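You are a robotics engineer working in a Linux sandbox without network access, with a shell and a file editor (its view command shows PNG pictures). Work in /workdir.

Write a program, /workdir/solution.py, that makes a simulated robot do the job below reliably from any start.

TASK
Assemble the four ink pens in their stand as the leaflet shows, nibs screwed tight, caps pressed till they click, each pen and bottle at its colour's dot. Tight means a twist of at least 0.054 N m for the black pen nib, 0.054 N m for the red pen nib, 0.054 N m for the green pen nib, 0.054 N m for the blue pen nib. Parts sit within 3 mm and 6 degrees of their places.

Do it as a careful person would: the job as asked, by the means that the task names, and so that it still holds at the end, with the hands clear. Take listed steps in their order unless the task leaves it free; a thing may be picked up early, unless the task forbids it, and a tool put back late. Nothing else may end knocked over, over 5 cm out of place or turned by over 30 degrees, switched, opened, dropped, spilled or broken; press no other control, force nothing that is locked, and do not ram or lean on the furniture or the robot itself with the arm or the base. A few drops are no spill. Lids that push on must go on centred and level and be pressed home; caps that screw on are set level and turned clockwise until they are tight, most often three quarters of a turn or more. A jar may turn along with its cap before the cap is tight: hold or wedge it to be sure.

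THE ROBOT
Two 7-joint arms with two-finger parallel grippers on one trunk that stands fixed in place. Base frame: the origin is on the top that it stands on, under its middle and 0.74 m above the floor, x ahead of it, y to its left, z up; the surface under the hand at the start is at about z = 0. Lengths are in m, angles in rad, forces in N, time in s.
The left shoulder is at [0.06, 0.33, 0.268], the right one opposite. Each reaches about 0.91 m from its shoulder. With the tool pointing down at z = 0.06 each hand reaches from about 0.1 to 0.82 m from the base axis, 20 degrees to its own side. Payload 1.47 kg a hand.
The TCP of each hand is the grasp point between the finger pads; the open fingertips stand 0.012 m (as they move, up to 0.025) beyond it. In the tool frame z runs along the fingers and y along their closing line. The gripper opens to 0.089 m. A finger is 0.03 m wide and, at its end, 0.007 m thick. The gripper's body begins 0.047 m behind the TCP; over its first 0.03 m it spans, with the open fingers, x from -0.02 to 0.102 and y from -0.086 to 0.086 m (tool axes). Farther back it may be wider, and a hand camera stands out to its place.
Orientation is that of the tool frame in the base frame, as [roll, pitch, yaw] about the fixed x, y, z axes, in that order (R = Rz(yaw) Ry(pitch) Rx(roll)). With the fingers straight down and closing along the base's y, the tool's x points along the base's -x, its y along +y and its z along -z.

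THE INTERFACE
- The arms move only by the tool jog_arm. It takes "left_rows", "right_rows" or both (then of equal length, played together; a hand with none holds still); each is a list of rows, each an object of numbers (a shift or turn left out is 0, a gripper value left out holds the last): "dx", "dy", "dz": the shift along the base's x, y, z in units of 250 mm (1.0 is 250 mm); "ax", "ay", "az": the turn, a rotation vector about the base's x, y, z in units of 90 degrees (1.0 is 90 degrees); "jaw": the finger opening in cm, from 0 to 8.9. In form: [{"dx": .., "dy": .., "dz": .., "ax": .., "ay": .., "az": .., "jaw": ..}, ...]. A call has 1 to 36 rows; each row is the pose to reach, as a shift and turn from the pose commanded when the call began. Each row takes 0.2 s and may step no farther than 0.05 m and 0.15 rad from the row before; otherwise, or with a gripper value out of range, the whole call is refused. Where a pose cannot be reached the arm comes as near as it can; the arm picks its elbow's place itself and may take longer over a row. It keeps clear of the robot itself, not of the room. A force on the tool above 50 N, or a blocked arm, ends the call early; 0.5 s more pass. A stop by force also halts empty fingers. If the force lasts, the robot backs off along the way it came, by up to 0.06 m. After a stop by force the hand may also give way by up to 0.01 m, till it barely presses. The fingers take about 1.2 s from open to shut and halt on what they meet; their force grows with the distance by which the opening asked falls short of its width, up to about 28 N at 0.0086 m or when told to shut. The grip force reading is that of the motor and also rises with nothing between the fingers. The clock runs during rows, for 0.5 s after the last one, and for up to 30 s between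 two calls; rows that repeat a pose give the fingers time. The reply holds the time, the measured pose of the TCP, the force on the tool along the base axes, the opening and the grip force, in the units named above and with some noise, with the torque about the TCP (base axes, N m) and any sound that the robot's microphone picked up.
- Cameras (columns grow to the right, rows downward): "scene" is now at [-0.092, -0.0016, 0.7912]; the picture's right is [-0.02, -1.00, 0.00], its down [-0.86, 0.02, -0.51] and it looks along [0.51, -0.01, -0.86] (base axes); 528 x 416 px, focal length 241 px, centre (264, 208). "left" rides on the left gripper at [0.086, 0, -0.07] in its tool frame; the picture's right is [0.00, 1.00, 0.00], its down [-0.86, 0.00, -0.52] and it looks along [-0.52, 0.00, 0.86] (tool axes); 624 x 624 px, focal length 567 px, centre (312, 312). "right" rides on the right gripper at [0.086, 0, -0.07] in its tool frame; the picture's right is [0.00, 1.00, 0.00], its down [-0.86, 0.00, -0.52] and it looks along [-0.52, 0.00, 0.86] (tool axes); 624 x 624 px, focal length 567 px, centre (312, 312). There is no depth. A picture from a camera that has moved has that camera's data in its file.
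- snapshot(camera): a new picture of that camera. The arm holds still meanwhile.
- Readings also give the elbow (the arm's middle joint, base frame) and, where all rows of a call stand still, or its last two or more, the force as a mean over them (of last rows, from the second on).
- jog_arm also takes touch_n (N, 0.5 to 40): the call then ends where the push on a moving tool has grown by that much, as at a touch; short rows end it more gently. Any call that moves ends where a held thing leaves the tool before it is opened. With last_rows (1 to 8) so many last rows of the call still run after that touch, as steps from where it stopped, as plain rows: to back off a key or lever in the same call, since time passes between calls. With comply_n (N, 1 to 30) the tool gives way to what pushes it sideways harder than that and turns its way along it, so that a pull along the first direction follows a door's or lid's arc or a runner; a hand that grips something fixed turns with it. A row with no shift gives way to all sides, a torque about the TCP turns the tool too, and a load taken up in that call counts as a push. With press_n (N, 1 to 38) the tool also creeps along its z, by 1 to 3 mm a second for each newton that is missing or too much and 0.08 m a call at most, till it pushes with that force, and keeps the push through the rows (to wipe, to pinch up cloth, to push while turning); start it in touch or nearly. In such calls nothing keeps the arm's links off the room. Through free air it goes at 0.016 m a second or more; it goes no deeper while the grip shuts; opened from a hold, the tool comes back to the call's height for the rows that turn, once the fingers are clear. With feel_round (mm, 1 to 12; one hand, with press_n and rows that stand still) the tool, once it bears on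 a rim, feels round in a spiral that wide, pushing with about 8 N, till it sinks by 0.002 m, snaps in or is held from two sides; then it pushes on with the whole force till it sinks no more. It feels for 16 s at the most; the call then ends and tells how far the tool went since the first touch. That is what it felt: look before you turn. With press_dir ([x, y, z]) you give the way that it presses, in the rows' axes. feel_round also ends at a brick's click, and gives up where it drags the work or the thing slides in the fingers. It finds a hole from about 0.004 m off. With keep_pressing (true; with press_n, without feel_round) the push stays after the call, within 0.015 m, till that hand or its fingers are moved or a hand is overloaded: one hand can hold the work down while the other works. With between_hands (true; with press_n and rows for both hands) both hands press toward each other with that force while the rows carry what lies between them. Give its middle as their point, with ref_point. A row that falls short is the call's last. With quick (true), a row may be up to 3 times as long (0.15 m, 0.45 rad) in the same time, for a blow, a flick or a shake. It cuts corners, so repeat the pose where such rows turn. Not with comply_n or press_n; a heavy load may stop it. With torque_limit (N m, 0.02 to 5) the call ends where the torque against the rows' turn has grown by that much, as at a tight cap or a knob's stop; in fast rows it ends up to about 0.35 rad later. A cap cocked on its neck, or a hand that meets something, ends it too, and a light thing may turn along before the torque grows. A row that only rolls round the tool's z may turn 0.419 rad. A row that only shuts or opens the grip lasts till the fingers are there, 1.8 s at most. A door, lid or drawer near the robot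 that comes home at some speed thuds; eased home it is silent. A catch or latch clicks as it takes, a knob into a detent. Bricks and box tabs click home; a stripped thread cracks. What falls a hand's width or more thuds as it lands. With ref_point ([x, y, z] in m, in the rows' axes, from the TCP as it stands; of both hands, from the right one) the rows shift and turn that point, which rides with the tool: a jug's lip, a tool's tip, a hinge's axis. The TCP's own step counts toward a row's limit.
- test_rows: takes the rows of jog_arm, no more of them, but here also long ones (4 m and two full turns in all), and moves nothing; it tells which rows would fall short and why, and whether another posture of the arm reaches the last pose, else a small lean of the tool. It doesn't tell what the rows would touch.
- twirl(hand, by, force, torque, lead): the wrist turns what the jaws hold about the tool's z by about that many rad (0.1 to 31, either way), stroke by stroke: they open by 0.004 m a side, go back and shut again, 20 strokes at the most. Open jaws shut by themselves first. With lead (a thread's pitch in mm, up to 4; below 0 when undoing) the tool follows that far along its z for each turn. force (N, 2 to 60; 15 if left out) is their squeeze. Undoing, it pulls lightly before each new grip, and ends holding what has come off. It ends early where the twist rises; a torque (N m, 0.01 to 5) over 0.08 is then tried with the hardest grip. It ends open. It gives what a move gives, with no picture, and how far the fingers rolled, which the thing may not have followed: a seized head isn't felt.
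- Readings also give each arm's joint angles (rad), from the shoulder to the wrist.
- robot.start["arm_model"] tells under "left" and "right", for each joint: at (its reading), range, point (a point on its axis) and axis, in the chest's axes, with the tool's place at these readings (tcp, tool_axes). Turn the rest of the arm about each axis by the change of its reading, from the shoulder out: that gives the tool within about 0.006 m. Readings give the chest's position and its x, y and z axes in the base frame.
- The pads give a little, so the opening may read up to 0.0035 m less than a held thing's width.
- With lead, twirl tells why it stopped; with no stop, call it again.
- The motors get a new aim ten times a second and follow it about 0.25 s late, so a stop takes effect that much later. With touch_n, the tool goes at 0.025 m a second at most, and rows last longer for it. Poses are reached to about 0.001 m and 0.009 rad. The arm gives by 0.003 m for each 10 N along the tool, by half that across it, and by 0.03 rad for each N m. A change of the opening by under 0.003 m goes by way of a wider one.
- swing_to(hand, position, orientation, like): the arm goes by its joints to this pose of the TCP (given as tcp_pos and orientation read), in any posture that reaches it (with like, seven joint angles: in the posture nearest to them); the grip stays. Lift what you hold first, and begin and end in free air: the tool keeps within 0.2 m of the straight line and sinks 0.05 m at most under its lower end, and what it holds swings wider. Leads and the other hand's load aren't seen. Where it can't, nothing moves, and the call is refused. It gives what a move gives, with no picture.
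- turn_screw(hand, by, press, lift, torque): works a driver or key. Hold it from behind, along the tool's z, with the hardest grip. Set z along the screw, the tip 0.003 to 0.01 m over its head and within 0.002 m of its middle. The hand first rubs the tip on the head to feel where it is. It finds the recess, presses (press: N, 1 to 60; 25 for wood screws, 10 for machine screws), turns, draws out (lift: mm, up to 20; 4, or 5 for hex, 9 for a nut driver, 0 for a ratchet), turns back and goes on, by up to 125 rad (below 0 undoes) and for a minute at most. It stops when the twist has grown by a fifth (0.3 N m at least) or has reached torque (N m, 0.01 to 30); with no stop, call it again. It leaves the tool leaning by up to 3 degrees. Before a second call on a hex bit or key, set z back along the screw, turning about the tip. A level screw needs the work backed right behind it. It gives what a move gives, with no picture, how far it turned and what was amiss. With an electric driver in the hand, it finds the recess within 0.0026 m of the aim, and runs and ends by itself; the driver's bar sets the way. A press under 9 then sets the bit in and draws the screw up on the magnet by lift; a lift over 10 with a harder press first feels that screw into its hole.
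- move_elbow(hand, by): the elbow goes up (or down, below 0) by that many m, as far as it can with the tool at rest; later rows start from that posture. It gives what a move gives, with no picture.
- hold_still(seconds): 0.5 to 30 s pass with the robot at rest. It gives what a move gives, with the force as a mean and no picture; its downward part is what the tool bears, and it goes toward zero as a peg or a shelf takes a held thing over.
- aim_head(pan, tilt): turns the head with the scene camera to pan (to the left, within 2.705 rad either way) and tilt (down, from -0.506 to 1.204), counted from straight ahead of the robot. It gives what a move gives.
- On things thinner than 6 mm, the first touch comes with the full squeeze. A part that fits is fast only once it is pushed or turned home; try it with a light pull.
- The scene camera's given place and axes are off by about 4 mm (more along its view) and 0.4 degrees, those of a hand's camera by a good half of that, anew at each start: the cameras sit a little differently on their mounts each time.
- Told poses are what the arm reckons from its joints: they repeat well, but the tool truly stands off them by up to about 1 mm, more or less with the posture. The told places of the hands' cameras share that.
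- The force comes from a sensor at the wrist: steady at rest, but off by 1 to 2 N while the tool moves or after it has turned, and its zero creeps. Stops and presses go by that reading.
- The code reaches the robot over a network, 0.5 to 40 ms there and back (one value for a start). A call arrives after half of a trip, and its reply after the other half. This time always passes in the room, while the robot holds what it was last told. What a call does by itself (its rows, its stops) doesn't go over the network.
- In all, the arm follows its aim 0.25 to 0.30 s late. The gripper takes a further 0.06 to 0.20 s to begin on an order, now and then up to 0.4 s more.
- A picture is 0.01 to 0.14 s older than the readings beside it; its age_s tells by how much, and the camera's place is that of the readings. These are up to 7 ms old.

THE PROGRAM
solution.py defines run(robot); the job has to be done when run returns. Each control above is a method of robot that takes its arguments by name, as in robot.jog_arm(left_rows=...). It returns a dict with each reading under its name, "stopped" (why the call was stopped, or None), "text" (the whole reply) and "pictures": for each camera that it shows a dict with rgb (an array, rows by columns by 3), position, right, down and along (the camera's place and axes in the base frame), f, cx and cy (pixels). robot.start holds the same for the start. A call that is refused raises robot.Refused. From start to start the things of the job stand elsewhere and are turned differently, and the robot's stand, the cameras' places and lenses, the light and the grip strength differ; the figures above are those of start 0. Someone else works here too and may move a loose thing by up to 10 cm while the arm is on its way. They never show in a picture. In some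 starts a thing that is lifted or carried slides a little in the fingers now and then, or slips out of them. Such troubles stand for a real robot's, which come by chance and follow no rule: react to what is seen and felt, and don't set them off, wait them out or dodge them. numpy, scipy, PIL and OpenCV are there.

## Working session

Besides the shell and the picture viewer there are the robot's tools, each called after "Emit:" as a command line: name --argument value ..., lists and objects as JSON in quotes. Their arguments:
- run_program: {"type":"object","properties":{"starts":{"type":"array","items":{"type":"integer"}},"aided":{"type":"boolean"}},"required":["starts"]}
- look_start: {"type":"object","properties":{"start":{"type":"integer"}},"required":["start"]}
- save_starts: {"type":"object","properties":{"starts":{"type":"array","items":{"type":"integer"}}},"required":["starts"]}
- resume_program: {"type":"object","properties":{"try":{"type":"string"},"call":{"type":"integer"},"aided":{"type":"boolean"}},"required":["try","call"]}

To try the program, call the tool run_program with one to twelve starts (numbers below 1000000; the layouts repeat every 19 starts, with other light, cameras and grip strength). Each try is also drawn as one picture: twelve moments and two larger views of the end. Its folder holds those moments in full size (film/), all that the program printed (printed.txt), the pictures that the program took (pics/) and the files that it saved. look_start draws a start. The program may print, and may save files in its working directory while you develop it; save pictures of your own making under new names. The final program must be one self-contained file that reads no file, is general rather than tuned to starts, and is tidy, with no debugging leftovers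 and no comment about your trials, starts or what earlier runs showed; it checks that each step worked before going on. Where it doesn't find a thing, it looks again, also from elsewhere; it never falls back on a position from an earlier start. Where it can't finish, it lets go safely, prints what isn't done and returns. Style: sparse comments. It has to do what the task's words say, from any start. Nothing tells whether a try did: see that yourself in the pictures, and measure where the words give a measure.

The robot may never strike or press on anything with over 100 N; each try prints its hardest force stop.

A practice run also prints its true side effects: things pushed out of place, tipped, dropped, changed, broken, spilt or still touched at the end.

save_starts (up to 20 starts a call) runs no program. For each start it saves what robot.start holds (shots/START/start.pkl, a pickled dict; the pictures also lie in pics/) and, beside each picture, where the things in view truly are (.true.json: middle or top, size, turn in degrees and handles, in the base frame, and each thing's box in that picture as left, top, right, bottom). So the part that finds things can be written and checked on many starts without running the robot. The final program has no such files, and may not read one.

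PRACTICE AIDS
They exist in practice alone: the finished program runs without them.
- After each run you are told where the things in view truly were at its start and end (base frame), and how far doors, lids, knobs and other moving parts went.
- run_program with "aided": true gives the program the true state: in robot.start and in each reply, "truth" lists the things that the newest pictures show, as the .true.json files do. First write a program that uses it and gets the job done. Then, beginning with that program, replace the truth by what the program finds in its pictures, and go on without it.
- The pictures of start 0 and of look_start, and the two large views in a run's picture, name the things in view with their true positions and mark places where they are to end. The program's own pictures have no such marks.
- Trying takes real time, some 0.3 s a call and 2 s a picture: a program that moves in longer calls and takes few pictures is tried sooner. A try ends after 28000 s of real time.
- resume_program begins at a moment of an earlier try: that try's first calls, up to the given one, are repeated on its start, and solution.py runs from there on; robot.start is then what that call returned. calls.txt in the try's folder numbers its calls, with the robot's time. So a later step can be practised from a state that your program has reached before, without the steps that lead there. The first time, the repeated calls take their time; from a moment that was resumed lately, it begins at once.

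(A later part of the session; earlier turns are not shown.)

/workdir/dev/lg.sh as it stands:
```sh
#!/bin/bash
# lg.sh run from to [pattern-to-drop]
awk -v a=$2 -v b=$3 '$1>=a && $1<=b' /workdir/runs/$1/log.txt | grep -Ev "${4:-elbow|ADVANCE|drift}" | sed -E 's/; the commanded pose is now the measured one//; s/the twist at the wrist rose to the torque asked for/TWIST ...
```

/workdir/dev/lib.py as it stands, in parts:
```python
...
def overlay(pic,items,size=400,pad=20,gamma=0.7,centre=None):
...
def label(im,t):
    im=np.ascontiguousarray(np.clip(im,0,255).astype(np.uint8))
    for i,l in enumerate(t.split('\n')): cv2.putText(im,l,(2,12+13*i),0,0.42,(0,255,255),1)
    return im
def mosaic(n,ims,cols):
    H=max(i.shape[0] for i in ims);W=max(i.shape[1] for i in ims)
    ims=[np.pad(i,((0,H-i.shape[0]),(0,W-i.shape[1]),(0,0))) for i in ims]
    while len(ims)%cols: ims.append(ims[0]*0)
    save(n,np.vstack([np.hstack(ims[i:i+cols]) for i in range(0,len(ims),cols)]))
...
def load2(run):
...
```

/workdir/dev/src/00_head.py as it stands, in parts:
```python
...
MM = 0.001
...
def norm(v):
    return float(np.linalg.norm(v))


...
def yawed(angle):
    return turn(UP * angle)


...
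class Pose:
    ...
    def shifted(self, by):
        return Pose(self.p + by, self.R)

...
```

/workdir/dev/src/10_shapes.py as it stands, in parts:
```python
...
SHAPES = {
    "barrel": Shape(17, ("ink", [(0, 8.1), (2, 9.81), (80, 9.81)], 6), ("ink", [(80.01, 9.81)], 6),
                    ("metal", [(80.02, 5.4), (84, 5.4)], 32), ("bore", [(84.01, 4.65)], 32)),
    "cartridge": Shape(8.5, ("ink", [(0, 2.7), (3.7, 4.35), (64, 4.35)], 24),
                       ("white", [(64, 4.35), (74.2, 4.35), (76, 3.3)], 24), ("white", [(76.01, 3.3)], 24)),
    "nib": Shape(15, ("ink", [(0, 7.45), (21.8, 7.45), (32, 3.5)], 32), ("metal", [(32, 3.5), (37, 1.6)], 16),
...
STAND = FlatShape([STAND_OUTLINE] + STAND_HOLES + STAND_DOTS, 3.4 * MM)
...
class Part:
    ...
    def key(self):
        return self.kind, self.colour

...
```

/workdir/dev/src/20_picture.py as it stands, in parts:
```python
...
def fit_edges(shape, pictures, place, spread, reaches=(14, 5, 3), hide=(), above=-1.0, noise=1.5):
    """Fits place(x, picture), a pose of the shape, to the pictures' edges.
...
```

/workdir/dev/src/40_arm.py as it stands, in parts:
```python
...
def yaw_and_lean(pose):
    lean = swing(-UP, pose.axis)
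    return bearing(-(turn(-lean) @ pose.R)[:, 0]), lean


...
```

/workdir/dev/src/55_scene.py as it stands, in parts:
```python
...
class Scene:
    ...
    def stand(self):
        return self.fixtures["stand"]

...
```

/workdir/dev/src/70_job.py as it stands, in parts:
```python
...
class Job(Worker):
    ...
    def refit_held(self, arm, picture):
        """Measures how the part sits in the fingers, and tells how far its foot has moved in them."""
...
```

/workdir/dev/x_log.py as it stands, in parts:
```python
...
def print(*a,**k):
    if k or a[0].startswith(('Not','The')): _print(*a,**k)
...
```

```bash
cd /workdir; W=150 dev/lg.sh 015_start4 160 352
```

```text
 162 289.6 confirm black-nib@[ 369.5 -358.9 20.7] t0 [ 0.38 0.21 -0.02] 0.64 0.75 0.94
 165 295.9 shut 15.20 [ 0.28 -0.24 31.7 ] [0.1 0. 0. ]
 168 304.1 true in hand [ 2.16 0.71 -0.9 ] tilt 0
 168 304.1 in hand [1.22 0.27 0.53] 0.01 0.88 0.88 1
 170 307.8 lowered 88.69 87.90 [-0.3 0.1 0.5]
 173 310.4 seated? black-nib@[205.6 -2.6 110.3] t0 [ 0.24 0.39 -0.4 ] [ 1.13 -1.64 1000. ] 0.56 0.85 1
 175 311.3 seated? black-nib@[205.6 -2.6 110.3] t0 [ 0.07 0.22 -0.22] [ 0.11 -1.31 1000. ] 0.56 0.88 1
 179 385.1 ! twirl [] TWIST
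 179 385.1 twirl 24 18.86 TWIST
 182 387.9 seated? black-nib@[205.6 -2.6 106.8] t0 [ 0.27 0.15 -0.13] [ 0.77 1.21 1000. ] 0.58 0.92 1
 182 387.9 plans True (1.65 right 2.37 0.25) 0.02
 184 392.0 confirm red-nib@[ 260.4 -383.8 32.8] t0 [ 0.26 0.08 -0.03] 0.72 1.00 0.99
 187 398.1 shut 14.80 [ 3.46 -0.08 31.2 ] [-0.1 0.2 0. ]
 190 405.4 true in hand [ 1.78 0.27 -1.17] tilt 0
 190 405.4 in hand [ 1.29 0.16 -0.52] 0.01 0.94 0.94 1
 192 408.7 lowered 88.98 87.90 [-0.2 0.2 2.3]
 195 411.6 seated? red-nib@[205.6 -54.6 110.3] t0 [0.27 0.02 0.23] [ 0.79 -0.3 1000. ] 0.51 0.93 1
 197 413.1 seated? red-nib@[205.6 -54.6 110.3] t0 [0.18 0.05 0.32] [ 0.17 -0.88 1000. ] 0.55 0.93 1
 201 486.5 ! twirl [] TWIST
 201 486.5 twirl 24 18.97 TWIST
 204 489.3 seated? red-nib@[205.6 -54.6 106.8] t0 [ 0.02 -0.03 0.03] [ 0.1 0.73 1000. ] 0.63 0.93 1
 204 489.3 plans True (3.53 right -2.97 0.50) 0.02
 206 493.3 confirm green-nib@[ 188.3 -323.9 20.8] t0 [ 0.36 0.06 -0.03] 0.72 1.00 0.94
 209 499.6 shut 14.80 [10.75 0.12 35.97] [ 0.3 -0.1 0. ]
 212 505.8 true in hand [ 0.99 0.19 -1.12] tilt 0
 212 505.8 in hand [ 0.55 -0.13 0.04] 0.01 0.92 0.92 1
 214 509.4 lowered 88.61 87.90 [-0.4 -0.5 0.8]
 217 512.1 seated? green-nib@[ 205.6 -106.6 110.3] t0 [ 0.55 0.34 -0.04] [ 0.17 -0.16 1000. ] 0.50 0.94 1
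 219 513.7 seated? green-nib@[ 205.6 -106.6 110.3] t0 [0.33 0.09 0.17] [ 0.58 -1.71 1000. ] 0.50 0.94 1
 223 587.7 ! twirl [] TWIST
 223 587.7 twirl 24 18.71 TWIST
 226 590.7 seated? green-nib@[ 205.6 -106.6 106.8] t0 [ 0.29 0. -0.12] [ -0.46 0.9 1000. ] 0.58 0.93 1
 226 590.7 plans True (3.82 right -3.12 0.75) 0.02
 228 595.0 confirm blue-nib@[ 160.2 -353.8 32.9] t0 [ 0.24 -0.01 -0.04] 0.72 1.00 0.91
 230 597.7 TROUBLE (nib blue) the hand met something on its way down
 239 612.5 spotted green-cap@[ 250.2 -467.9 23.8] t0 (0.94 2.79) 0.92
 239 612.5 spotted blue-nib@[ 160.1 -353.8 32.9] t0 (0.76 2.31) 0.93
 239 612.5 spotted blue-cap@[ 368.7 -452.2 24. ] t0 (0.88 1.14) 0.90
 239 612.5 spotted red-cap@[ 198.3 -421.8 35.8] t0 (0.94 2.60) 0.94
 239 612.5 spotted black-cap@[ 122.1 -483.5 24. ] t0 (0.75 2.83) 0.92
 239 612.5 plans True (3.63 right -3.01 0.75) 0.02
 241 617.3 confirm blue-nib@[ 160.1 -353.8 32.9] t0 [ 0.47 -0.11 -0.04] 0.72 1.00 0.88
 243 620.0 TROUBLE (nib blue) the hand met something on its way down
 252 634.2 spotted green-cap@[ 250.1 -468. 23.8] t0 (0.94 2.79) 0.89
 252 634.2 spotted blue-nib@[ 160.1 -353.8 33. ] t0 (0.77 2.31) 0.89
 252 634.2 spotted blue-cap@[ 368.3 -452.3 24. ] t0 (0.88 1.17) 0.94
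 252 634.2 spotted red-cap@[ 198.1 -421.9 35.9] t0 (0.94 2.60) 0.95
 252 634.2 spotted black-cap@[ 122.1 -483.6 24.1] t0 (0.75 2.83) 0.93
 252 634.2 plans True (4.00 right 3.06 0.75) 0.02
 254 639.2 confirm blue-nib@[ 160.1 -353.8 33. ] t0 [ 0.47 -0.15 -0.08] 0.72 1.00 0.84
 257 645.1 shut 15.20 [14.77 0.02 32.46] [0.2 0. 0. ]
 260 651.7 true in hand [ 0.91 0.04 -1.63] tilt 0
 260 651.7 in hand [ 0.52 0.07 -0.29] 0.00 0.93 0.93 1
 262 655.4 lowered 89.04 87.90 [ 0. -0.1 0.6]
 265 657.8 seated? blue-nib@[ 205.7 -158.6 110.3] t0 [ 0.7 -0.08 -0.06] [ -2.97 0.88 1000. ] 0.61 0.91 1
 267 660.4 seated? blue-nib@[ 205.7 -158.6 110.3] t0 [0.24 0.09 0.36] [ 0.21 -0.8 1000. ] 0.50 0.96 1
 271 735.6 ! twirl [] TWIST
 271 735.6 twirl 24 18.76 TWIST
 274 738.4 seated? blue-nib@[ 205.7 -158.6 106.8] t0 [0.23 0.26 0.32] [ 0.22 1.2 1000. ] 0.56 0.95 1
 274 738.4 plans True (1.50 right 1.42 0.50) 0.03
 277 743.2 confirm black-cap@[ 122.1 -483.6 24.1] t0 [ 1.06 -0.64 -0.21] 0.62 1.00 0.75
 280 749.3 shut 19.20 [13.67 -0.06 40.82] [ 0.2 -0.1 -0.1]
 284 761.5 true in hand [ 2.42 0.13 -1.48] tilt 0
 284 761.5 in hand [ 0.74 0.22 -0.51] -0.00 0.83 0.83 1
 286 766.8 lowered 87.21 86.00 [ 0.2 -0.3 1.3]
 289 769.3 seated? black-cap@[205.6 -2.6 111.5] t0 [ 0.78 -0.27 -0.44] [ -0.17 -1.43 1000. ] 0.80 0.84 1
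 291 771.0 seated? black-cap@[205.6 -2.6 111.5] t0 [-0.07 -0.36 -1.65] [ 1.04 1.2 1000. ] 0.83 0.88 1
 295 775.6 ! jog_arm ['heard: snap'] None
 295 775.6 press 12 1 [206.34 -1.33 158.54]
 298 778.1 seated? black-cap@[205.6 -2.6 110. ] t0 [-0.16 -0.71 -1.12] [ 1.5 0.89 1000. ] 0.85 0.89 1
 298 778.1 plans True (1.50 right 2.22 0.50) 0.03
 300 784.5 confirm red-cap@[ 198.1 -421.9 35.9] t0 [ 0.31 0.54 -0.11] 0.87 1.00 0.94
 303 790.4 shut 19.20 [13.11 -0.25 40.89] [ 0.3 0. -0.1]
 306 798.8 true in hand [ 3.08 0.43 -1.74] tilt 0
 306 798.8 in hand [ 1.53 0.14 -0.62] 0.00 0.84 0.84 1
 308 804.0 lowered 87.01 86.00 [-0.1 0.2 0.7]
 309 805.1 ! jog_arm ['heard: snap'] None
 311 806.7 seated? red-cap@[205.6 -54.6 111.5] t0 [ 0.31 -0.54 -0.81] [ 0.5 -0.85 1000. ] 0.72 1.00 1
 313 808.4 seated? red-cap@[205.6 -54.6 111.5] t0 [-0.08 -0.08 -0.85] [ -0.53 -0.23 1000. ] 0.85 0.90 1
 317 812.8 press 12 0 [206.24 -53.03 159.74]
 318 813.9 press 18 0 [207.24 -51.63 159.44]
 319 815.0 press 26 0 [207.74 -50.83 159.54]
 321 817.5 TROUBLE (cap red) it did not click
 322 818.4 seated? red-cap@[205.6 -54.6 111.5] t0 [0. 0. 0.] [ 0. 0. 1000.] 0.00 0.00 0
 327 827.0 seated? red-cap@[205.6 -54.6 111.5] t0 [-0.2 0.05 0.07] [ -7.77 -0.37 999.97] 0.93 0.89 2
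 329 829.0 seated? red-cap@[205.6 -54.6 111.5] t0 [-0.17 -0.17 -0.68] [ -0.81 -0.43 1000. ] 0.85 0.92 1
 333 833.6 press 12 0 [206.34 -53.13 159.74]
 334 834.7 press 18 0 [207.54 -51.43 159.54]
 335 835.8 press 26 0 [208.14 -50.93 159.54]
 337 838.3 TROUBLE (cap red) it did not click
 338 839.2 seated? red-cap@[205.6 -54.6 111.5] t0 [0. 0. 0.] [ 0. 0. 1000.] 0.00 0.00 0
 342 846.6 seated? red-cap@[205.6 -54.6 111.5] t0 [ 0.05 0.19 -0.08] [ -3.75 5.43 999.98] 0.93 0.89 2
 344 849.4 seated? red-cap@[205.6 -54.6 111.5] t0 [-0.11 -0.2 -1.1 ] [ 0.58 -0.1 1000. ] 0.83 0.89 1
 348 854.0 press 12 0 [206.34 -52.83 159.94]
 349 855.1 press 18 0 [206.64 -51.33 159.64]
 350 856.2 press 26 0 [207.54 -50.13 159.84]
 352 858.7 TROUBLE (cap red) it did not click
```

```bash
cd /workdir; for r in 4 16 0 10 14; do echo == $r; awk '/ADVANCE \(cap/{f=1} f' runs/015_start$r/log.txt | grep -E "heard|lowered|press 12|shut|TROUBLE" | awk '{k=$3" "$4" "$5" "$6} !/TROUBLE/ || k!=last {print} /TROUBLE/{last=k}' | grep -v "press 12 0" | sed -E 's/ +/ /g' | cut -c1-100 | head -42; done
```

```text
== 4
 280 749.3 shut 19.200 [13.67 -0.06 40.82] [ 0.2 -0.1 -0.1]
 286 766.8 lowered 87.216 86.000 [ 0.2 -0.3 1.3]
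 295 775.6 ! jog_arm ['heard: snap'] None
 295 775.6 press 12 1 [206.34 -1.33 158.54]
 303 790.4 shut 19.200 [13.11 -0.25 40.89] [ 0.3 0. -0.1]
 308 804.0 lowered 87.018 86.000 [-0.1 0.2 0.7]
 309 805.1 ! jog_arm ['heard: snap'] None
 321 817.5 TROUBLE (cap red) it did not click
 388 912.3 shut 19.200 [ 6.92 0.5 44.3 ] [0. 0. 0.]
 393 925.8 lowered 86.762 86.000 [-0.2 -0.1 2.2]
 402 934.4 ! jog_arm ['heard: snap'] None
 402 934.4 press 12 1 [ 206.64 -105.73 158.64]
 410 949.1 shut 19.600 [ 0.35 0.06 44.8 ] [ 0. -0.1 0. ]
 415 962.6 lowered 86.734 86.000 [-0.1 -0.1 1.5]
 416 963.8 ! jog_arm ['heard: snap'] None
 428 975.4 TROUBLE (cap blue) it did not click
 503 1074.4 TROUBLE (cap red) it did not click
 578 1172.6 TROUBLE (cap blue) it did not click
 653 1268.5 TROUBLE (cap red) it did not click
 728 1366.2 TROUBLE (cap blue) it did not click
== 16
 240 719.7 TROUBLE (cap black) the hand met something on its way down
 298 820.1 shut 19.600 [ 6.46 0.17 43.52] [ 0.1 -0.3 -0.3]
 303 833.7 lowered 86.607 86.000 [ 0. -0.3 1.9]
 312 842.4 ! jog_arm ['heard: snap'] None
 312 842.4 press 12 1 [259.17 48.29 158.41]
 320 856.7 shut 19.600 [ 6.82 0.31 43.62] [ 0. -0.1 0. ]
 325 869.5 lowered 86.712 86.000 [-0.2 -0.3 1.3]
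 326 870.7 ! jog_arm ['heard: snap'] None
 338 882.6 TROUBLE (cap green) it did not click
 404 975.4 shut 19.600 [-0.59 0.1 44.55] [-0.2 0.1 0.1]
 409 988.9 lowered 86.903 86.000 [-0.2 -0.3 0.7]
 410 990.0 ! jog_arm ['heard: snap'] None
 425 1012.0 TROUBLE (cap black) the hand met something on its way down
 465 1083.9 shut 19.600 [10.83 -0.21 51.07] [ 0.3 -0.1 0.1]
 471 1100.5 lowered 86.990 86.000 [-0.2 -0.1 0.9]
 480 1109.9 ! jog_arm ['heard: snap'] None
 480 1109.9 press 12 1 [258.47 100.69 158.41]
 497 1131.5 TROUBLE (cap green) it did not click
== 0
 235 705.4 shut 19.200 [43. 0.05 5.42] [-0.3 -0.1 0.3]
 240 718.8 TROUBLE (cap black) it had to be moved first
 253 739.5 shut 18.900 [ 6.17 0.38 16.09] [-0.5 0.3 -0.1]
 270 770.9 shut 19.200 [ 5.96 0.48 16.17] [-0.1 0.1 0. ]
 287 801.9 shut 18.900 [14.7 0.06 16.36] [ 0.2 -0.4 0. ]
 304 837.9 shut 18.900 [-14.38 -0.06 15.92] [-0.1 0.2 -0.1]
 316 871.4 shut 19.500 [ 0.25 0.15 44.35] [0.2 0. 0.1]
 321 884.4 lowered 86.532 86.000 [-0.1 -0.5 1.4]
 330 892.8 ! jog_arm ['heard: snap'] None
 330 892.8 press 12 1 [307.98 46. 158.48]
 338 907.6 shut 19.500 [ 0.21 -0.71 44.08] [-0.2 0. 0.4]
 343 920.5 lowered 86.179 86.000 [-0.6 -0.4 1.4]
 352 928.8 ! jog_arm ['heard: snap'] None
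 352 928.8 press 12 1 [307.98 -5.9 158.28]
 360 943.7 shut 19.200 [-0.02 -0.36 44.29] [ 0. 0.2 -0.2]
 365 956.5 lowered 86.994 86.000 [ 0. -0.1 1.2]
 374 964.8 ! jog_arm ['heard: snap'] None
 374 964.8 press 12 1 [308.68 -57.9 158.18]
 388 987.0 shut 19.200 [24.89 0.18 37.89] [ 0.1 -0.1 0. ]
 394 1004.3 lowered 87.853 86.000 [-0.3 -0.1 1.5]
 403 1015.2 ! jog_arm ['heard: snap'] None
 403 1015.2 press 12 1 [307.68 98.2 158.18]
 411 1028.2 shut 33.600 [ 0.04 0.46 50.25] [ 0. 0.1 -0.2]
 416 1040.5 lowered 7.767 4.776 [-0.1 -0.4 0.7]
 422 1053.6 TROUBLE (bottle white) it is no longer where it was
 434 1074.9 shut 33.600 [ 0.25 -0.42 50.05] [ 0.2 -0.1 0.3]
 439 1085.5 lowered 9.131 6.554 [-0.5 -0.3 0.8]
== 10
 264 744.6 shut 19.200 [-18.63 0.07 42.24] [-0.4 0. -0.1]
 273 762.7 lowered 105.051 86.000 [-0.2 1.7 -0.4]
 274 764.8 lowered 92.939 86.000 [ 0.1 2. -0.1]
 275 764.8 TROUBLE (cap black) it does not go in
 281 773.6 lowered 86.081 86.000 [-0.3 0. 0.2]
 302 810.7 TROUBLE (cap black) the hand met something on its way down
 324 850.6 TROUBLE (cap red) it is no longer where it was
 338 877.1 shut 18.800 [-23.38 -0.11 16.23] [-0.3 -0.3 0.9]
 355 913.7 shut 19.200 [-24.5 -0.15 37.97] [ 0.1 -0.1 -0.1]
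 361 930.2 lowered 88.712 86.000 [-0.1 0. 2.2]
 370 941.6 ! jog_arm ['heard: snap'] None
 370 941.6 press 12 1 [307.39 -52.68 158.79]
 378 956.8 shut 19.600 [-0.13 -0.15 44.18] [ 0.7 -0.7 0.1]
 383 970.0 lowered 87.737 86.000 [-0.4 -0.2 0.9]
 392 978.2 ! jog_arm ['heard: snap'] None
 392 978.2 press 12 1 [ 307.99 -105.08 158.59]
 400 990.6 shut 19.600 [ 0.48 -0.09 45.02] [-0.6 0. 0.2]
 405 1002.0 lowered 88.042 86.000 [-0.2 -0.4 0.4]
 414 1010.2 ! jog_arm ['heard: snap'] None
 414 1010.2 press 12 1 [ 307.79 -156.88 158.49]
 417 1012.7 TROUBLE (cap black) there is no room to get at it
 463 1107.6 shut 19.200 [ 6.88 -0.69 47.67] [0.4 0.1 0.1]
 470 1122.3 lowered 86.029 86.000 [ 0. -0.2 0. ]
 478 1136.7 TROUBLE (cap black) it is not in its seat
 496 1173.3 shut 19.600 [14.74 0.15 18.69] [0.1 0. 0.3]
 513 1211.3 shut 19.200 [-23.34 0.04 37.93] [0. 0.4 0.1]
 519 1224.3 lowered 86.351 86.000 [ 0. 0.6 -0.3]
 543 1272.4 shut 19.200 [-33.03 0.42 30.58] [-0.2 -0.1 -0.1]
 551 1290.7 lowered 86.218 86.000 [ 0.1 -0.4 -0.4]
 571 1329.5 TROUBLE (cap black) the left arm has no clear way
 588 1374.2 shut 19.600 [23.79 0.14 38.35] [0.3 0.6 0.2]
 595 1388.7 TROUBLE (cap black) it cannot be made out in the fingers
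 597 1391.5 TROUBLE (cap black) the left arm has no clear way
 598 1392.4 TROUBLE (cap black) there is no free spot to set it down on
== 14
 288 785.5 shut 19.600 [16.47 -0.25 46.82] [-0.1 -0.2 -0.3]
 293 800.1 lowered 87.292 86.000 [-0.1 -0.4 0.5]
 302 809.5 ! jog_arm ['heard: snap'] None
 302 809.5 press 12 1 [308.23 -0.2 159.02]
 310 824.1 shut 18.700 [ 0.31 0.47 44.99] [-0.2 0.2 -0.1]
 315 837.8 lowered 86.802 86.000 [0.3 0. 0.9]
 324 846.5 ! jog_arm ['heard: snap'] None
 324 846.5 press 12 1 [308.63 -52.8 159.22]
 332 860.7 shut 19.300 [ 0.23 0.68 44.73] [0. 0. 0.]
 337 873.6 lowered 86.648 86.000 [-0.3 0.2 1.1]
 338 875.1 ! jog_arm ['heard: snap'] None
 350 887.4 TROUBLE (cap green) it did not click
 416 977.5 shut 18.700 [ 0.23 0.7 44.56] [-0.2 0. 0.6]
 421 989.7 lowered 86.637 86.000 [-0.1 -0.3 1.6]
 422 990.9 ! jog_arm ['heard: snap'] None
 434 1003.3 TROUBLE (cap blue) it did not click
 509 1102.5 TROUBLE (cap green) it did not click
 584 1200.8 TROUBLE (cap blue) it did not click
 659 1297.8 TROUBLE (cap green) it did not click
 734 1402.4 TROUBLE (cap blue) it did not click
```

```bash
cd /workdir; W=150 dev/lg.sh 015_start16 96 145; echo; W=150 dev/lg.sh 015_start8 104 200
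```

```text
 97 175.2 shut 17.20 [16.01 0.1 78.91] [ 0. -0.1 -0.1]
 101 185.4 true in hand [ 1.06 0.63 -0.77] tilt 0
 101 185.4 in hand [-1.42 -0.97 -0.31] 0.00 0.88 0.88 1
 103 189.4 lowered 6.16 4.50 [-0.1 0. 0.7]
 106 191.9 seated? blue-barrel@[257.6 -57.5 48. ] t0 [0.28 0.24 0.21] [ -0.23 2.03 1000. ] 0.87 0.96 1
 106 191.9 plans True (0.81 left -2.93 0.25) 0.01
 108 197.0 confirm black-cartridge@[245.1 343.7 43.5] t0 [-0.74 -0.52 0.03] 0.73 1.00 0.78
 111 201.5 shut 8.40 [16.09 -0.66 81.1 ] [-0.1 0.1 0.1]
 114 207.9 true in hand [ 0.44 -0.37 -0.43] tilt 0
 114 207.9 in hand [-2.14 -1.46 0.55] -0.01 0.83 0.83 1
 116 209.6 true in hand [ 2.4 1.49 -1.6 ] tilt 1
 116 209.6 in hand [-0.52 0.12 0.97] 0.02 0.85 0.79 2
 118 212.2 lowered 88.61 35.83 [-0.1 0. 0.7]
 119 212.2 true in hand [ 2.64 1.78 -2.16] tilt 1
 119 212.2 seated? black-cartridge@[257.5 98.5 66. ] t0 [ 0.01 -0.43 -1.33] [ -0.11 -1.84 1000. ] -0.02 0.64 1
 121 213.4 seated? black-cartridge@[257.5 98.5 66. ] t0 [-0.02 -0.38 -1.13] [ -0.19 -1.52 1000. ] 0.00 0.74 1
 121 213.4 plans True (1.50 left 3.08 0.50) 0.01
 123 217.5 confirm red-cartridge@[194.1 333.2 43.5] t0 [-1.51 -0.02 0.05] 0.45 1.00 0.74
 126 222.2 shut 8.40 [32.59 -0.22 74.99] [-0.1 -0.1 0. ]
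 129 229.2 true in hand [ 0.91 0.28 -0.95] tilt 0
 129 229.2 in hand [-0.13 -1.21 -0.99] 0.00 0.82 0.82 1
 131 234.8 lowered 39.63 39.86 [0.1 0. 0.1]
 134 237.3 seated? red-cartridge@[257.5 46.5 66. ] t0 [ 0.62 -0.11 0.81] [ 2.62 -0.26 1000. ] 0.20 0.86 1
 134 237.3 plans True (0.00 left -2.93 0.00) 0.01
 136 241.6 confirm green-cartridge@[347.2 365.2 43.5] t0 [-0.8 -0.35 0.05] 0.72 0.93 0.80
 139 246.0 shut 8.40 [-0.09 0.25 83.01] [ 0. 0. -0.1]
 142 253.6 true in hand [-0.17 0.47 -0.28] tilt 0
 142 253.6 in hand [-0.33 -1.32 -0.78] 0.00 0.89 0.89 1
 144 259.5 lowered 33.40 33.66 [-0.1 -0.2 0. ]

 104 179.0 seated? blue-barrel@[306.5 -58.5 48. ] t0 [-0.12 0.33 -0.24] [ -0.8 0.59 1000. ] 0.87 0.91 1
 104 179.0 plans True (0.75 left 2.96 0.25) 0.01
 106 183.1 confirm black-cartridge@[265.2 362.6 44.2] t0 [-0.55 -0.34 0.03] 0.73 1.00 0.86
 109 187.3 shut 8.50 [16.75 -0.15 81.35] [0. 0.1 0.1]
 112 193.8 true in hand [-0.18 -0.37 0.63] tilt 0
 112 193.8 in hand [-1.77 -0.59 1.04] -0.01 0.92 0.92 1
 114 199.6 lowered 35.32 35.13 [0.6 1. 0. ]
 117 202.1 seated? black-cartridge@[307. 97.5 66. ] t0 [-0.47 -0.13 0.08] [ -2.42 -0.23 1000. ] -0.00 0.82 1
 117 202.1 plans True (1.49 left -2.79 0.25) 0.01
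 119 206.7 confirm red-cartridge@[214.2 372.1 44.2] t0 [-0.57 -0.5 0.03] 0.71 1.00 0.77
 122 210.9 shut 8.50 [16.51 -0.06 81.07] [-0.1 0. -0.4]
 125 218.7 true in hand [-0.98 -0.32 0.67] tilt 1
 125 218.7 in hand [ 0.29 -1.09 -0.55] 0.00 0.81 0.81 1
 127 224.5 lowered 36.15 36.77 [0. 0.5 0.2]
 130 227.6 seated? red-cartridge@[306.8 45.5 66. ] t0 [-0.48 -0.1 0.64] [ -2.76 -0.2 1000. ] 0.24 0.87 1
 130 227.6 plans True (0.00 left 2.96 0.00) 0.01
 132 230.9 confirm green-cartridge@[367.5 344. 44.2] t0 [-0.37 -0.44 0.03] 0.70 0.93 0.75
 135 235.1 shut 8.50 [ 0.5 -0.68 82.5 ] [ 0.1 -0.5 0.1]
 138 241.9 true in hand [-0.66 -0.63 0.32] tilt 0
 138 241.9 in hand [ 0.76 -0.78 -0.65] 0.02 0.85 0.85 1
 140 244.4 lowered 90.74 34.27 [ 0.1 -0.1 1. ]
 141 244.4 true in hand [-2.32 0.57 0.8 ] tilt 2
 141 244.4 seated? green-cartridge@[306.7 -6.5 66. ] t0 [-0.36 -0.46 -1.08] [ -1.67 -1.9 1000. ] -0.00 0.75 1
 143 245.7 seated? green-cartridge@[306.7 -6.5 66. ] t0 [-0.02 -0.13 -0.19] [ 0. -0.55 1000. ] 0.04 0.45 1
 148 257.7 seated? green-cartridge@[306.7 -6.5 66. ] t0 [-0.24 0.13 -1.82] [ -6.62 3.17 999.97] 0.08 0.54 2
 148 257.7 TROUBLE (cartridge green) it is not in its seat
 148 257.7 seated? green-cartridge@[306.7 -6.5 66. ] t0 [0. 0. 0.] [ 0. 0. 1000.] 0.00 0.00 0
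 152 265.4 seated? green-cartridge@[306.7 -6.5 66. ] t0 [-0.81 -0.22 2.01] [-18.67 -5.86 999.81] 0.06 0.38 2
 158 274.1 spotted green-cap@[ 352.5 -388.8 30.6] t180 (0.81 0.80) 0.86
 158 274.1 spotted green-nib@[ 230.5 -233.4 32.9] t0 (0.82 1.07) 0.64
 158 274.1 spotted blue-cap@[ 498.6 -345. 24.1] t0 (0.82 0.86) 0.97
 158 274.1 spotted red-nib@[ 264.2 -258.7 22.5] t72 (0.84 1.00) 0.79
 158 274.1 spotted white-bottle@[407.3 47.4 32.5] t0 (0.94 2.67) 0.92
 158 274.1 spotted sepia-bottle@[ 399.7 -138.2 32. ] t0 (0.90 2.94) 0.81
 158 274.1 spotted black-cap@[ 267.8 -367.7 30.4] t180 (0.83 1.00) 0.58
 158 274.1 spotted black-nib@[ 368.4 -277.7 7.6] t90 (0.47 1.63) 0.80
 164 285.7 spotted white-bottle@[406.8 47.1 32.3] t0 (0.77 2.11) 0.87
 164 285.7 spotted sepia-bottle@[ 398.7 -137.9 32. ] t0 (0.78 1.18) 0.88
 172 302.5 spotted white-bottle@[407.8 47. 32. ] t0 (0.84 0.89) 0.87
 172 302.5 spotted sepia-bottle@[ 398.6 -138.7 32. ] t0 (0.77 0.83) 0.76
 178 311.2 spotted white-bottle@[407.8 47.6 32.3] t0 (0.93 2.47) 0.87
 178 311.2 spotted sepia-bottle@[ 399.2 -137.6 32. ] t0 (0.80 1.92) 0.70
 185 324.8 spotted green-nib@[ 229.4 -235.2 33. ] t0 (0.78 2.25) 0.92
 185 324.8 spotted blue-nib@[ 167.4 -286.3 33. ] t0 (0.76 2.57) 0.87
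 185 324.8 spotted red-nib@[ 262.4 -243.6 32.9] t0 (0.76 2.15) 0.86
 185 324.8 spotted black-cap@[ 266.9 -376. 24. ] t0 (0.75 1.52) 0.91
 185 324.8 spotted black-nib@[ 362.5 -279.9 7.5] t90 (0.63 1.35) 0.71
 191 332.8 spotted green-cap@[ 351.6 -389.9 23.9] t0 (0.88 1.21) 0.87
 191 332.8 spotted green-nib@[ 228.1 -234.2 32.8] t0 (0.75 1.29) 0.85
 191 332.8 spotted green-cartridge@[256.9 48.5 50.7] t98 (0.47 1.11) 0.55
 191 332.8 spotted blue-cap@[ 497.6 -344. 23.8] t0 (0.84 1.25) 0.91
 191 332.8 spotted red-nib@[ 261.7 -243. 32.9] t0 (0.82 2.38) 0.95
 191 332.8 spotted white-bottle@[406.3 48.7 32.2] t0 (0.83 1.35) 0.88
 191 332.8 spotted black-cap@[ 266.3 -375.6 24. ] t0 (0.71 0.89) 0.95
 191 332.8 spotted sepia-bottle@[ 398. -136.9 32.2] t0 (0.53 2.51) 0.87
 191 332.8 spotted black-nib@[ 369.8 -279.3 6.6] t74 (0.52 2.48) 0.57
 191 332.8 FETCH green-cartridge@[256.9 48.5 50.7] t98 true [ 46.09 -90.55 43.3 ] 90 176.00 -105.19
 191 332.8 plans True (0.38 left 1.30 0.69) 0.01
 195 347.7 confirm green-cartridge@[256.9 48.5 50.7] t98 [-0.55 -1.36 -0.02] -0.11 1.00 0.20
 195 347.7 TROUBLE (cartridge green) it is no longer where it was
```

```bash
cd /workdir; for r in 16 8 4 0 10 14; do echo == $r; grep -E " cal " runs/015_start$r/log.txt | sed -E 's/ +/ /g'; grep -E "drift" runs/015_start$r/log.txt | head -14| sed -E 's/ +/ /g; s/^ ?([0-9]+) [0-9.]+ drift/\1/' | tr '\n' ';'; echo; done
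```

```text
== 16
 20 27.5 cal left [-1.29 -0.18 -3.6 ] [-3.59 -3.47 -0.31] [257.55 20.54 28.36] 0.001 0.993 5
 39 56.9 cal right [ 1.07 2.2 -0.82] [-0.97 0.13 -1.24] [255.37 20.15 27.49] -0.005 0.997 5
61 [-0.13 -0.02 -0.1 ] 0.892;74 [-0.07 0.14 -0.05] 0.926;87 [0.43 0.3 0.17] 0.938;101 [0.46 0.13 0.09] 0.960;116 [ 0.02 -0.12 -0.04] 0.921;129 [ 0.34 0.1 -0.04] 1.000;142 [ 0.1 0.02 -0.01] 0.960;155 [ 0.27 0.14 -0.03] 0.963;170 [ 0.15 0.39 -0.01] 0.877;185 [ 0.16 0.53 -0.02] 0.953;200 [-0.14 0.31 -0.02] 0.946;222 [-0.21 0.43 -0.07] 1.000;301 [-0.13 0.13 -0.01] 0.847;323 [-0.16 0.3 -0.03] 0.920;
== 8
 19 26.3 cal left [-1.42 -1.65 -1.31] [-1.31 0.07 -0.2 ] [306.76 19.48 28.48] -0.003 0.971 5
 38 55.8 cal right [ 0.41 -0.58 -2.23] [ 2.22 -0.02 0.23] [306.19 20.11 27.58] -0.002 0.996 5
58 [-0.48 -0.18 -0.01] 0.908;71 [-0.57 0.26 0.05] 0.840;85 [-0.33 0.15 0.02] 0.832;99 [-0.22 0.14 -0.01] 0.834;112 [-0.43 0.13 0.01] 0.932;125 [-0.31 0.13 0.02] 0.970;138 [-0.23 -0.1 0.01] 0.981;323 [0.07 0.05 0. ] 0.974;
== 4
 18 27.5 cal left [ 0.5 -1.8 -3.91] [-2.34 2.12 -0.24] [205.62 -80.58 28.12] 0.001 0.997 5
 37 56.0 cal right [-1.65 -1.42 -1.93] [ 2.89 0.44 -0.62] [205.88 -78.85 27.76] -0.000 0.994 5
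57 [ 0.55 0.31 -0.05] 0.923;70 [ 0.13 0.17 -0.05] 0.943;83 [-0.43 0.35 0.17] 0.861;102 [-0.3 0.12 0.02] 0.829;115 [-0.07 0.04 -0.04] 0.924;128 [-0.03 0.13 -0.06] 1.000;141 [ 0.13 -0.05 -0.03] 0.993;154 [-0.12 0.22 0.01] 0.991;168 [ 0.05 -0.08 -0.05] 0.981;190 [ 0.17 -0.12 0.01] 0.945;212 [ 0.33 -0.14 -0.03] 1.000;260 [0.29 0.01 0. ] 0.971;284 [ 0.5 -0.31 -0.01] 0.885;306 [ 0.3 -0.33 0. ] 1.000;
== 0
 19 25.3 cal left [-1.54 -1.58 3.15] [ 2.6 -1.21 -0.11] [306.25 18.78 28.8 ] -0.002 0.989 5
 38 54.4 cal right [ 0.69 0.27 -2.74] [-1.53 -2.02 0.5 ] [305.46 20.68 27.62] 0.001 0.969 5
58 [-0.18 0.01 0.02] 0.917;71 [ 0.03 -0.08 -0.02] 0.855;84 [ 0.12 -0.44 -0.02] 0.852;97 [ 0.21 -0.23 0.02] 0.830;110 [-0.14 -0.14 -0.02] 0.923;123 [ 0.08 -0.49 -0.08] 1.000;136 [-0.12 -0.07 0.03] 0.964;149 [ 0.07 -0.15 -0.02] 0.985;163 [ 0.03 -0.01 -0.04] 0.927;178 [-0.09 -0.01 -0.03] 0.989;193 [ 0.13 -0.04 -0.02] 0.956;216 [ 0.56 0.15 -0.03] 0.988;319 [ 0.12 0.03 -0.02] 0.884;341 [ 0.23 0. -0.03] 0.850;
== 10
 19 25.5 cal left [-0.75 0.98 0.94] [-4.59 -0.71 -0.18] [306.45 -79.77 28.88] 0.000 0.960 5
 36 52.8 cal right [ 0.25 -0.22 -2.17] [-3.71 0.62 -0.72] [306.16 -81.49 27.41] -0.002 1.000 5
56 [-0.03 0.18 0.04] 0.887;69 [0.2 0.3 0.06] 0.944;82 [0.1 0.23 0.01] 0.940;95 [0.01 0.27 0.05] 0.936;108 [-0.22 -0.18 0. ] 0.938;121 [-0.39 -0.16 -0.01] 0.989;134 [-0.43 0.03 0.03] 0.989;147 [-0.17 -0.26 0.01] 0.980;178 [-0.06 -0.41 -0.06] 0.953;201 [-0.08 -0.28 0.02] 0.976;223 [ 0.06 -0.11 0.02] 0.987;245 [-0.33 -0.05 -0.03] 1.000;271 [-0.05 -0.21 -0.04] 0.978;279 [ 0.11 -0.16 -0.03] 0.791;
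== 14
 18 27.9 cal left [ 2.58 -0.01 3.57] [-0.59 3.53 0.45] [306.8 -79.54 29.04] 0.003 0.964 5
 35 55.2 cal right [ 0.29 -0.84 -4.12] [-1.72 -0.31 -0.08] [304.58 -78.84 27.18] 0.002 0.989 5
55 [ 0.01 -0.34 0.06] 0.891;68 [ 0.15 -0.19 0.07] 0.940;81 [ 0.09 -0.56 0.14] 0.961;94 [ 0.02 -0.16 0.23] 0.937;107 [0.13 0.03 0.04] 0.921;120 [ 0.13 -0.34 0.01] 0.919;133 [ 0.14 -0.08 0.04] 0.979;146 [ 0.1 -0.15 -0.01] 0.990;161 [ 0.19 -0.5 -0.05] 0.963;184 [ 0.16 -0.27 -0.03] 0.988;240 [-0.14 -0.64 0.04] 1.000;269 [ 0.36 0.01 -0.01] 0.965;291 [-0.09 -0.62 0.02] 0.909;313 [ 0.1 -0.28 -0. ] 0.924;
```

```bash
cd /workdir/dev && cat > t16.py <<'E'
from lib import *
ims=[]
for run,ns in (('015_start16',(114,116,119)),('015_start8',(112,138,141))):
    D,E,get=load2(run)
    for n in ns:
        p=get(n); h=p.held; S=p.scene
        items=[(h.shape,p.T@h.pose),(SHAPES['barrel'],S.parts[('barrel',h.colour)].pose)]
        ims.append(label(overlay(p,items,500,40,centre=1),f'{run} {n}'))
mosaic('a',ims,3)
E
python3 t16.py
```

```text
(no output)
```

View /workdir/pics/a.png

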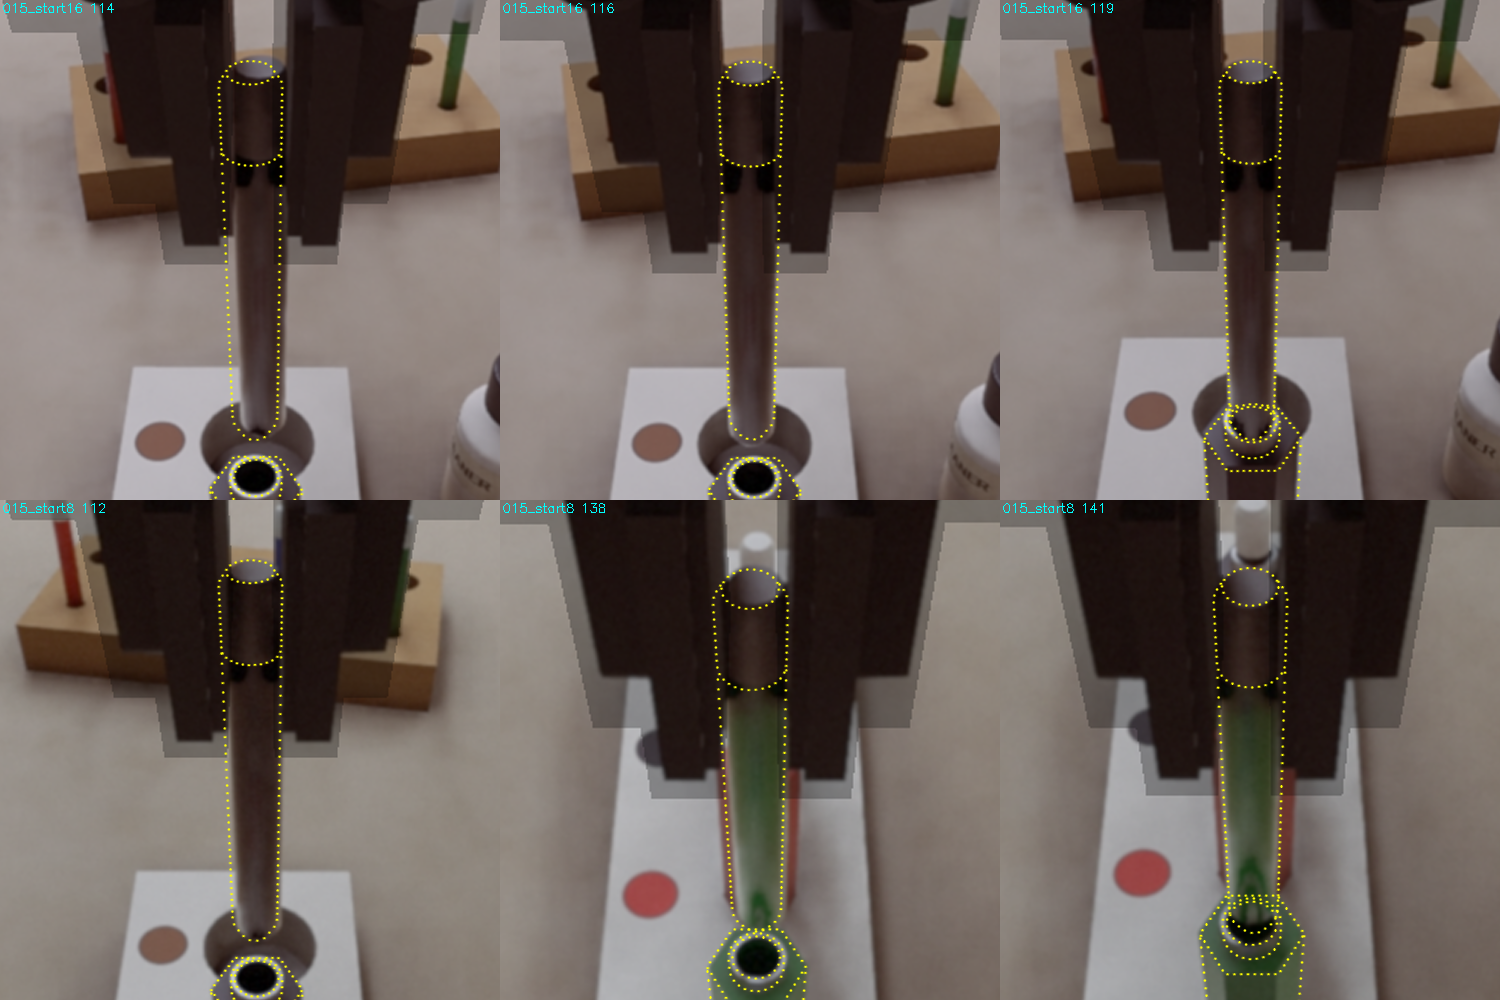

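```bash
cd /workdir/dev && cat > t17.py <<'E'
# collect first in-hand picture per pick with the relative truth
from lib import *
def name(key): return {'sepia':'sepia ink bottle','white':'pen cleaner bottle'}.get(key[1]) or f"{key[1]} {'ink' if key[0]=='cartridge' else 'pen'} {key[0]}"
def cases(pattern):
  for run in sorted(glob.glob('/workdir/runs/'+pattern)):
    D,E,get=load2(run); last=None
    ns=sorted(E); S=get(ns[-1]).scene
    offs=[np.array(t['centre'])-(S.stand([0,S.places[t['name'].split()[0]],0])+[0,0,0.02]) for n in ns for t in E[n]['truth'] or [] if t['name'].endswith('pen barrel')]
    offs=np.array([o for o in offs if norm(o)<0.004]); off=offs.mean(0)
    prev=None
    for n in ns:
        e=E[n]
        if e['held'] and not (prev and prev['held']):
            p=get(n); t=[t for t in p.truth if t['name']==name(p.held.key)]
            if t:
                x,su=fit_edges(STAND,[p],lambda x,_:p.scene.stand.shifted(x),np.array([0.6,0.6,0.2])*MM,(5,3),p.scene.parts.values())
                p.true=np.array(t[0]['centre'])-off*[1,1,0]+x*[1,1,0]; p.tilt=t[0]['tilt']; p.run=run.split('/')[-1]; p.before=get(prev['n'])
                yield p
        prev=e
def err(p,held): return (p.true-p.T(held.middle))@yawed(yaw_and_lean(p.T)[0])*1000
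if __name__=='__main__':
    R={}
    for p in cases('015_*'):
        job=Job.__new__(Job); arm=types.SimpleNamespace(held=p.held,pose=p.T,opening=p.opening,holds=True)
        try: job.refit_held(arm,p)
        except Trouble: continue
        R.setdefault(p.held.kind,[]).append(np.r_[err(p,p.held),err(p,arm.held),p.tilt,norm(yaw_and_lean(p.T)[1]),int(p.run.split('start')[1]),p.n])
    for k,v in R.items():
        v=np.array(v); print(k,len(v),'mean',v[:,:6].mean(0),'sd',v[:,:6].std(0))
        if k in('cartridge',): print(np.round(v,1))
        else: print(np.round(v[(np.abs(v[:,[0,3]])>1.4).any(1)],1))
E
python3 t17.py
```

```text
barrel 24 mean [-0.41 -0.13  0.05 -0.5   0.1  -0.06] sd [1.06 0.71 0.48 0.56 0.31 0.49]
[[-1.9  0.8  0.1 -0.2  0.3 -0.2  1.   0.2  0.  84. ]
 [-1.7  0.9  0.4 -0.3  0.2 -0.4  0.   0.  10.  56. ]
 [-1.3  0.9  0.5 -1.4  0.3  0.2  1.   0.3 10.  82. ]
 [-3.1  0.9  1.4 -1.4  0.3  0.2  1.   0.3 10.  95. ]
 [ 2.  -1.3 -0.5  0.1 -0.  -0.3  1.   0.  14.  68. ]
 [-1.5 -0.  -0.4 -0.2  0.3 -0.7  0.   0.   4.  70. ]]
cartridge 24 mean [-0.29 -0.5   0.13 -0.06  0.04 -0.37] sd [0.97 0.8  0.44 0.84 0.37 0.41]
[[ -0.   -0.8  -0.7  -0.7  -0.1  -0.3   1.    0.3   0.  110. ]
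 [ -0.7  -0.5   0.5   0.7   0.3   0.3   1.    0.5   0.  123. ]
 [ -0.6  -0.8   0.1   0.4  -0.3  -0.4   1.    0.    0.  136. ]
 [ -0.7  -0.1   0.   -0.2  -0.2  -0.2   1.    0.    0.  149. ]
 [ -0.9   0.2  -0.1   0.2   0.1  -1.2   0.    0.   10.  108. ]
 [ -1.8   0.9   0.5  -0.3   0.6  -0.7   0.    0.3  10.  121. ]
 [ -0.5   1.2   1.   -1.    0.6   0.    0.    0.   10.  134. ]
 [ -1.1   0.3   1.2  -0.3  -0.1   0.1   0.    0.   10.  147. ]
 [  2.2  -1.    0.    1.3   0.1  -0.7   1.    0.   14.  107. ]
 [  1.1  -1.4   0.1   0.5  -0.1  -0.5   0.    0.   14.  120. ]
 [  1.1  -1.1   0.4   0.4  -0.3  -0.7   0.    0.   14.  133. ]
 [  1.   -0.7   0.1   0.1   0.6  -0.2   0.    0.   14.  146. ]
 [ -0.   -1.9   0.3  -2.3  -0.4   0.3   0.    0.3  16.  114. ]
 [ -0.6  -1.6   0.4  -0.3  -0.4  -0.5   0.    0.5  16.  129. ]
 [  0.7  -1.2   0.3   0.4   0.1  -0.5   0.    0.   16.  142. ]
 [ -0.7  -1.3   0.2  -0.2  -0.5  -0.3   1.    0.   16.  155. ]
 [ -1.2   0.7   0.   -0.6   0.7  -0.3   0.    0.2   4.  115. ]
 [ -1.    0.4   0.2   0.6   0.7  -0.4   0.    0.5   4.  128. ]
 [ -1.8   0.    0.3  -0.5  -0.    0.4   0.    0.    4.  141. ]
 [ -1.2  -0.1  -0.6  -0.    0.1  -0.9   1.    0.3   4.  154. ]
 [ -0.1  -0.7  -0.6  -2.   -0.1   0.    0.    0.3   8.  112. ]
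 [  0.7  -0.8  -0.4   1.1   0.3  -0.9   1.    0.3   8.  125. ]
 [  0.1  -1.2  -0.3   0.8  -0.4  -1.    0.    0.    8.  138. ]
 [ -0.8  -0.7   0.    0.2  -0.2  -0.4   0.    0.    8.  323. ]]
nib 20 mean [-0.41 -0.28  0.46 -0.24  0.27  0.6 ] sd [1.36 0.52 0.44 0.49 0.35 0.57]
[[ -1.5  -0.3  -0.1  -0.4  -0.3   0.4   0.    0.    0.  163. ]
 [  1.5  -1.1   1.4   0.6   0.2   1.4   0.    1.1  10.  178. ]
 [  3.    0.4  -0.1   0.8   0.5  -0.7   0.    0.   10.  201. ]
 [  2.4  -0.2   0.3   0.2  -0.1   0.1   0.    0.5  10.  245. ]
 [ -1.7  -0.7   0.3  -0.4   0.7   1.4   0.    0.   14.  161. ]
 [ -2.7  -1.2   0.1  -1.4   0.    0.3   0.    0.5  14.  240. ]
 [ -1.5   0.4   0.9  -0.3   0.1   1.4   0.    0.    4.  168. ]]
cap 23 mean [-0.48 -0.3  -0.12 -0.28  0.11  0.24] sd [1.64 0.8  0.65 1.04 0.34 0.61]
[[ -1.6   0.1   0.   -0.4   0.2   1.1   0.    0.    0.  341. ]
 [  2.4   0.2  -2.    3.9  -0.1   1.    0.    0.9  10.  269. ]
 [  2.9  -0.1  -0.1   1.    0.4  -0.7   0.    0.   10.  381. ]
 [  2.2   0.4  -0.1   0.7   0.5  -1.    0.    0.   10.  403. ]
 [  1.9   0.   -0.2  -0.7   0.8  -0.5   1.    0.5  10.  466. ]
 [  1.7   0.4   0.1  -0.3  -0.1   1.3  13.    1.4  10.  547. ]
 [ -2.4  -1.5  -0.2  -1.3   0.1  -0.1   0.    0.5  14.  291. ]
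 [ -1.7  -1.6   0.5  -0.6  -0.    0.6   0.    0.   14.  313. ]
 [ -1.8  -0.7   0.   -0.9   0.5   0.5   0.    0.   14.  335. ]
 [ -1.8  -2.1   0.   -0.5  -0.6   0.5   0.    0.   14.  419. ]
 [ -1.9   0.2   0.1  -1.    0.    0.    0.    0.5   4.  284. ]
 [ -2.6   0.3   0.1  -1.    0.2   0.2   0.    0.5   4.  306. ]
 [ -2.3   0.2   0.8  -1.2   0.    1.    0.    0.2   4.  391. ]
 [ -1.6   0.4  -0.   -0.4   0.2   0.8   1.    0.    4.  413. ]]
bottle 2 mean [ 0.34 -0.65  0.56  1.8   0.04 -1.35] sd [0.61 0.2  0.21 0.58 0.21 0.92]
[[  0.9  -0.9   0.4   2.4  -0.2  -2.3   0.    0.    0.  437. ]]
```

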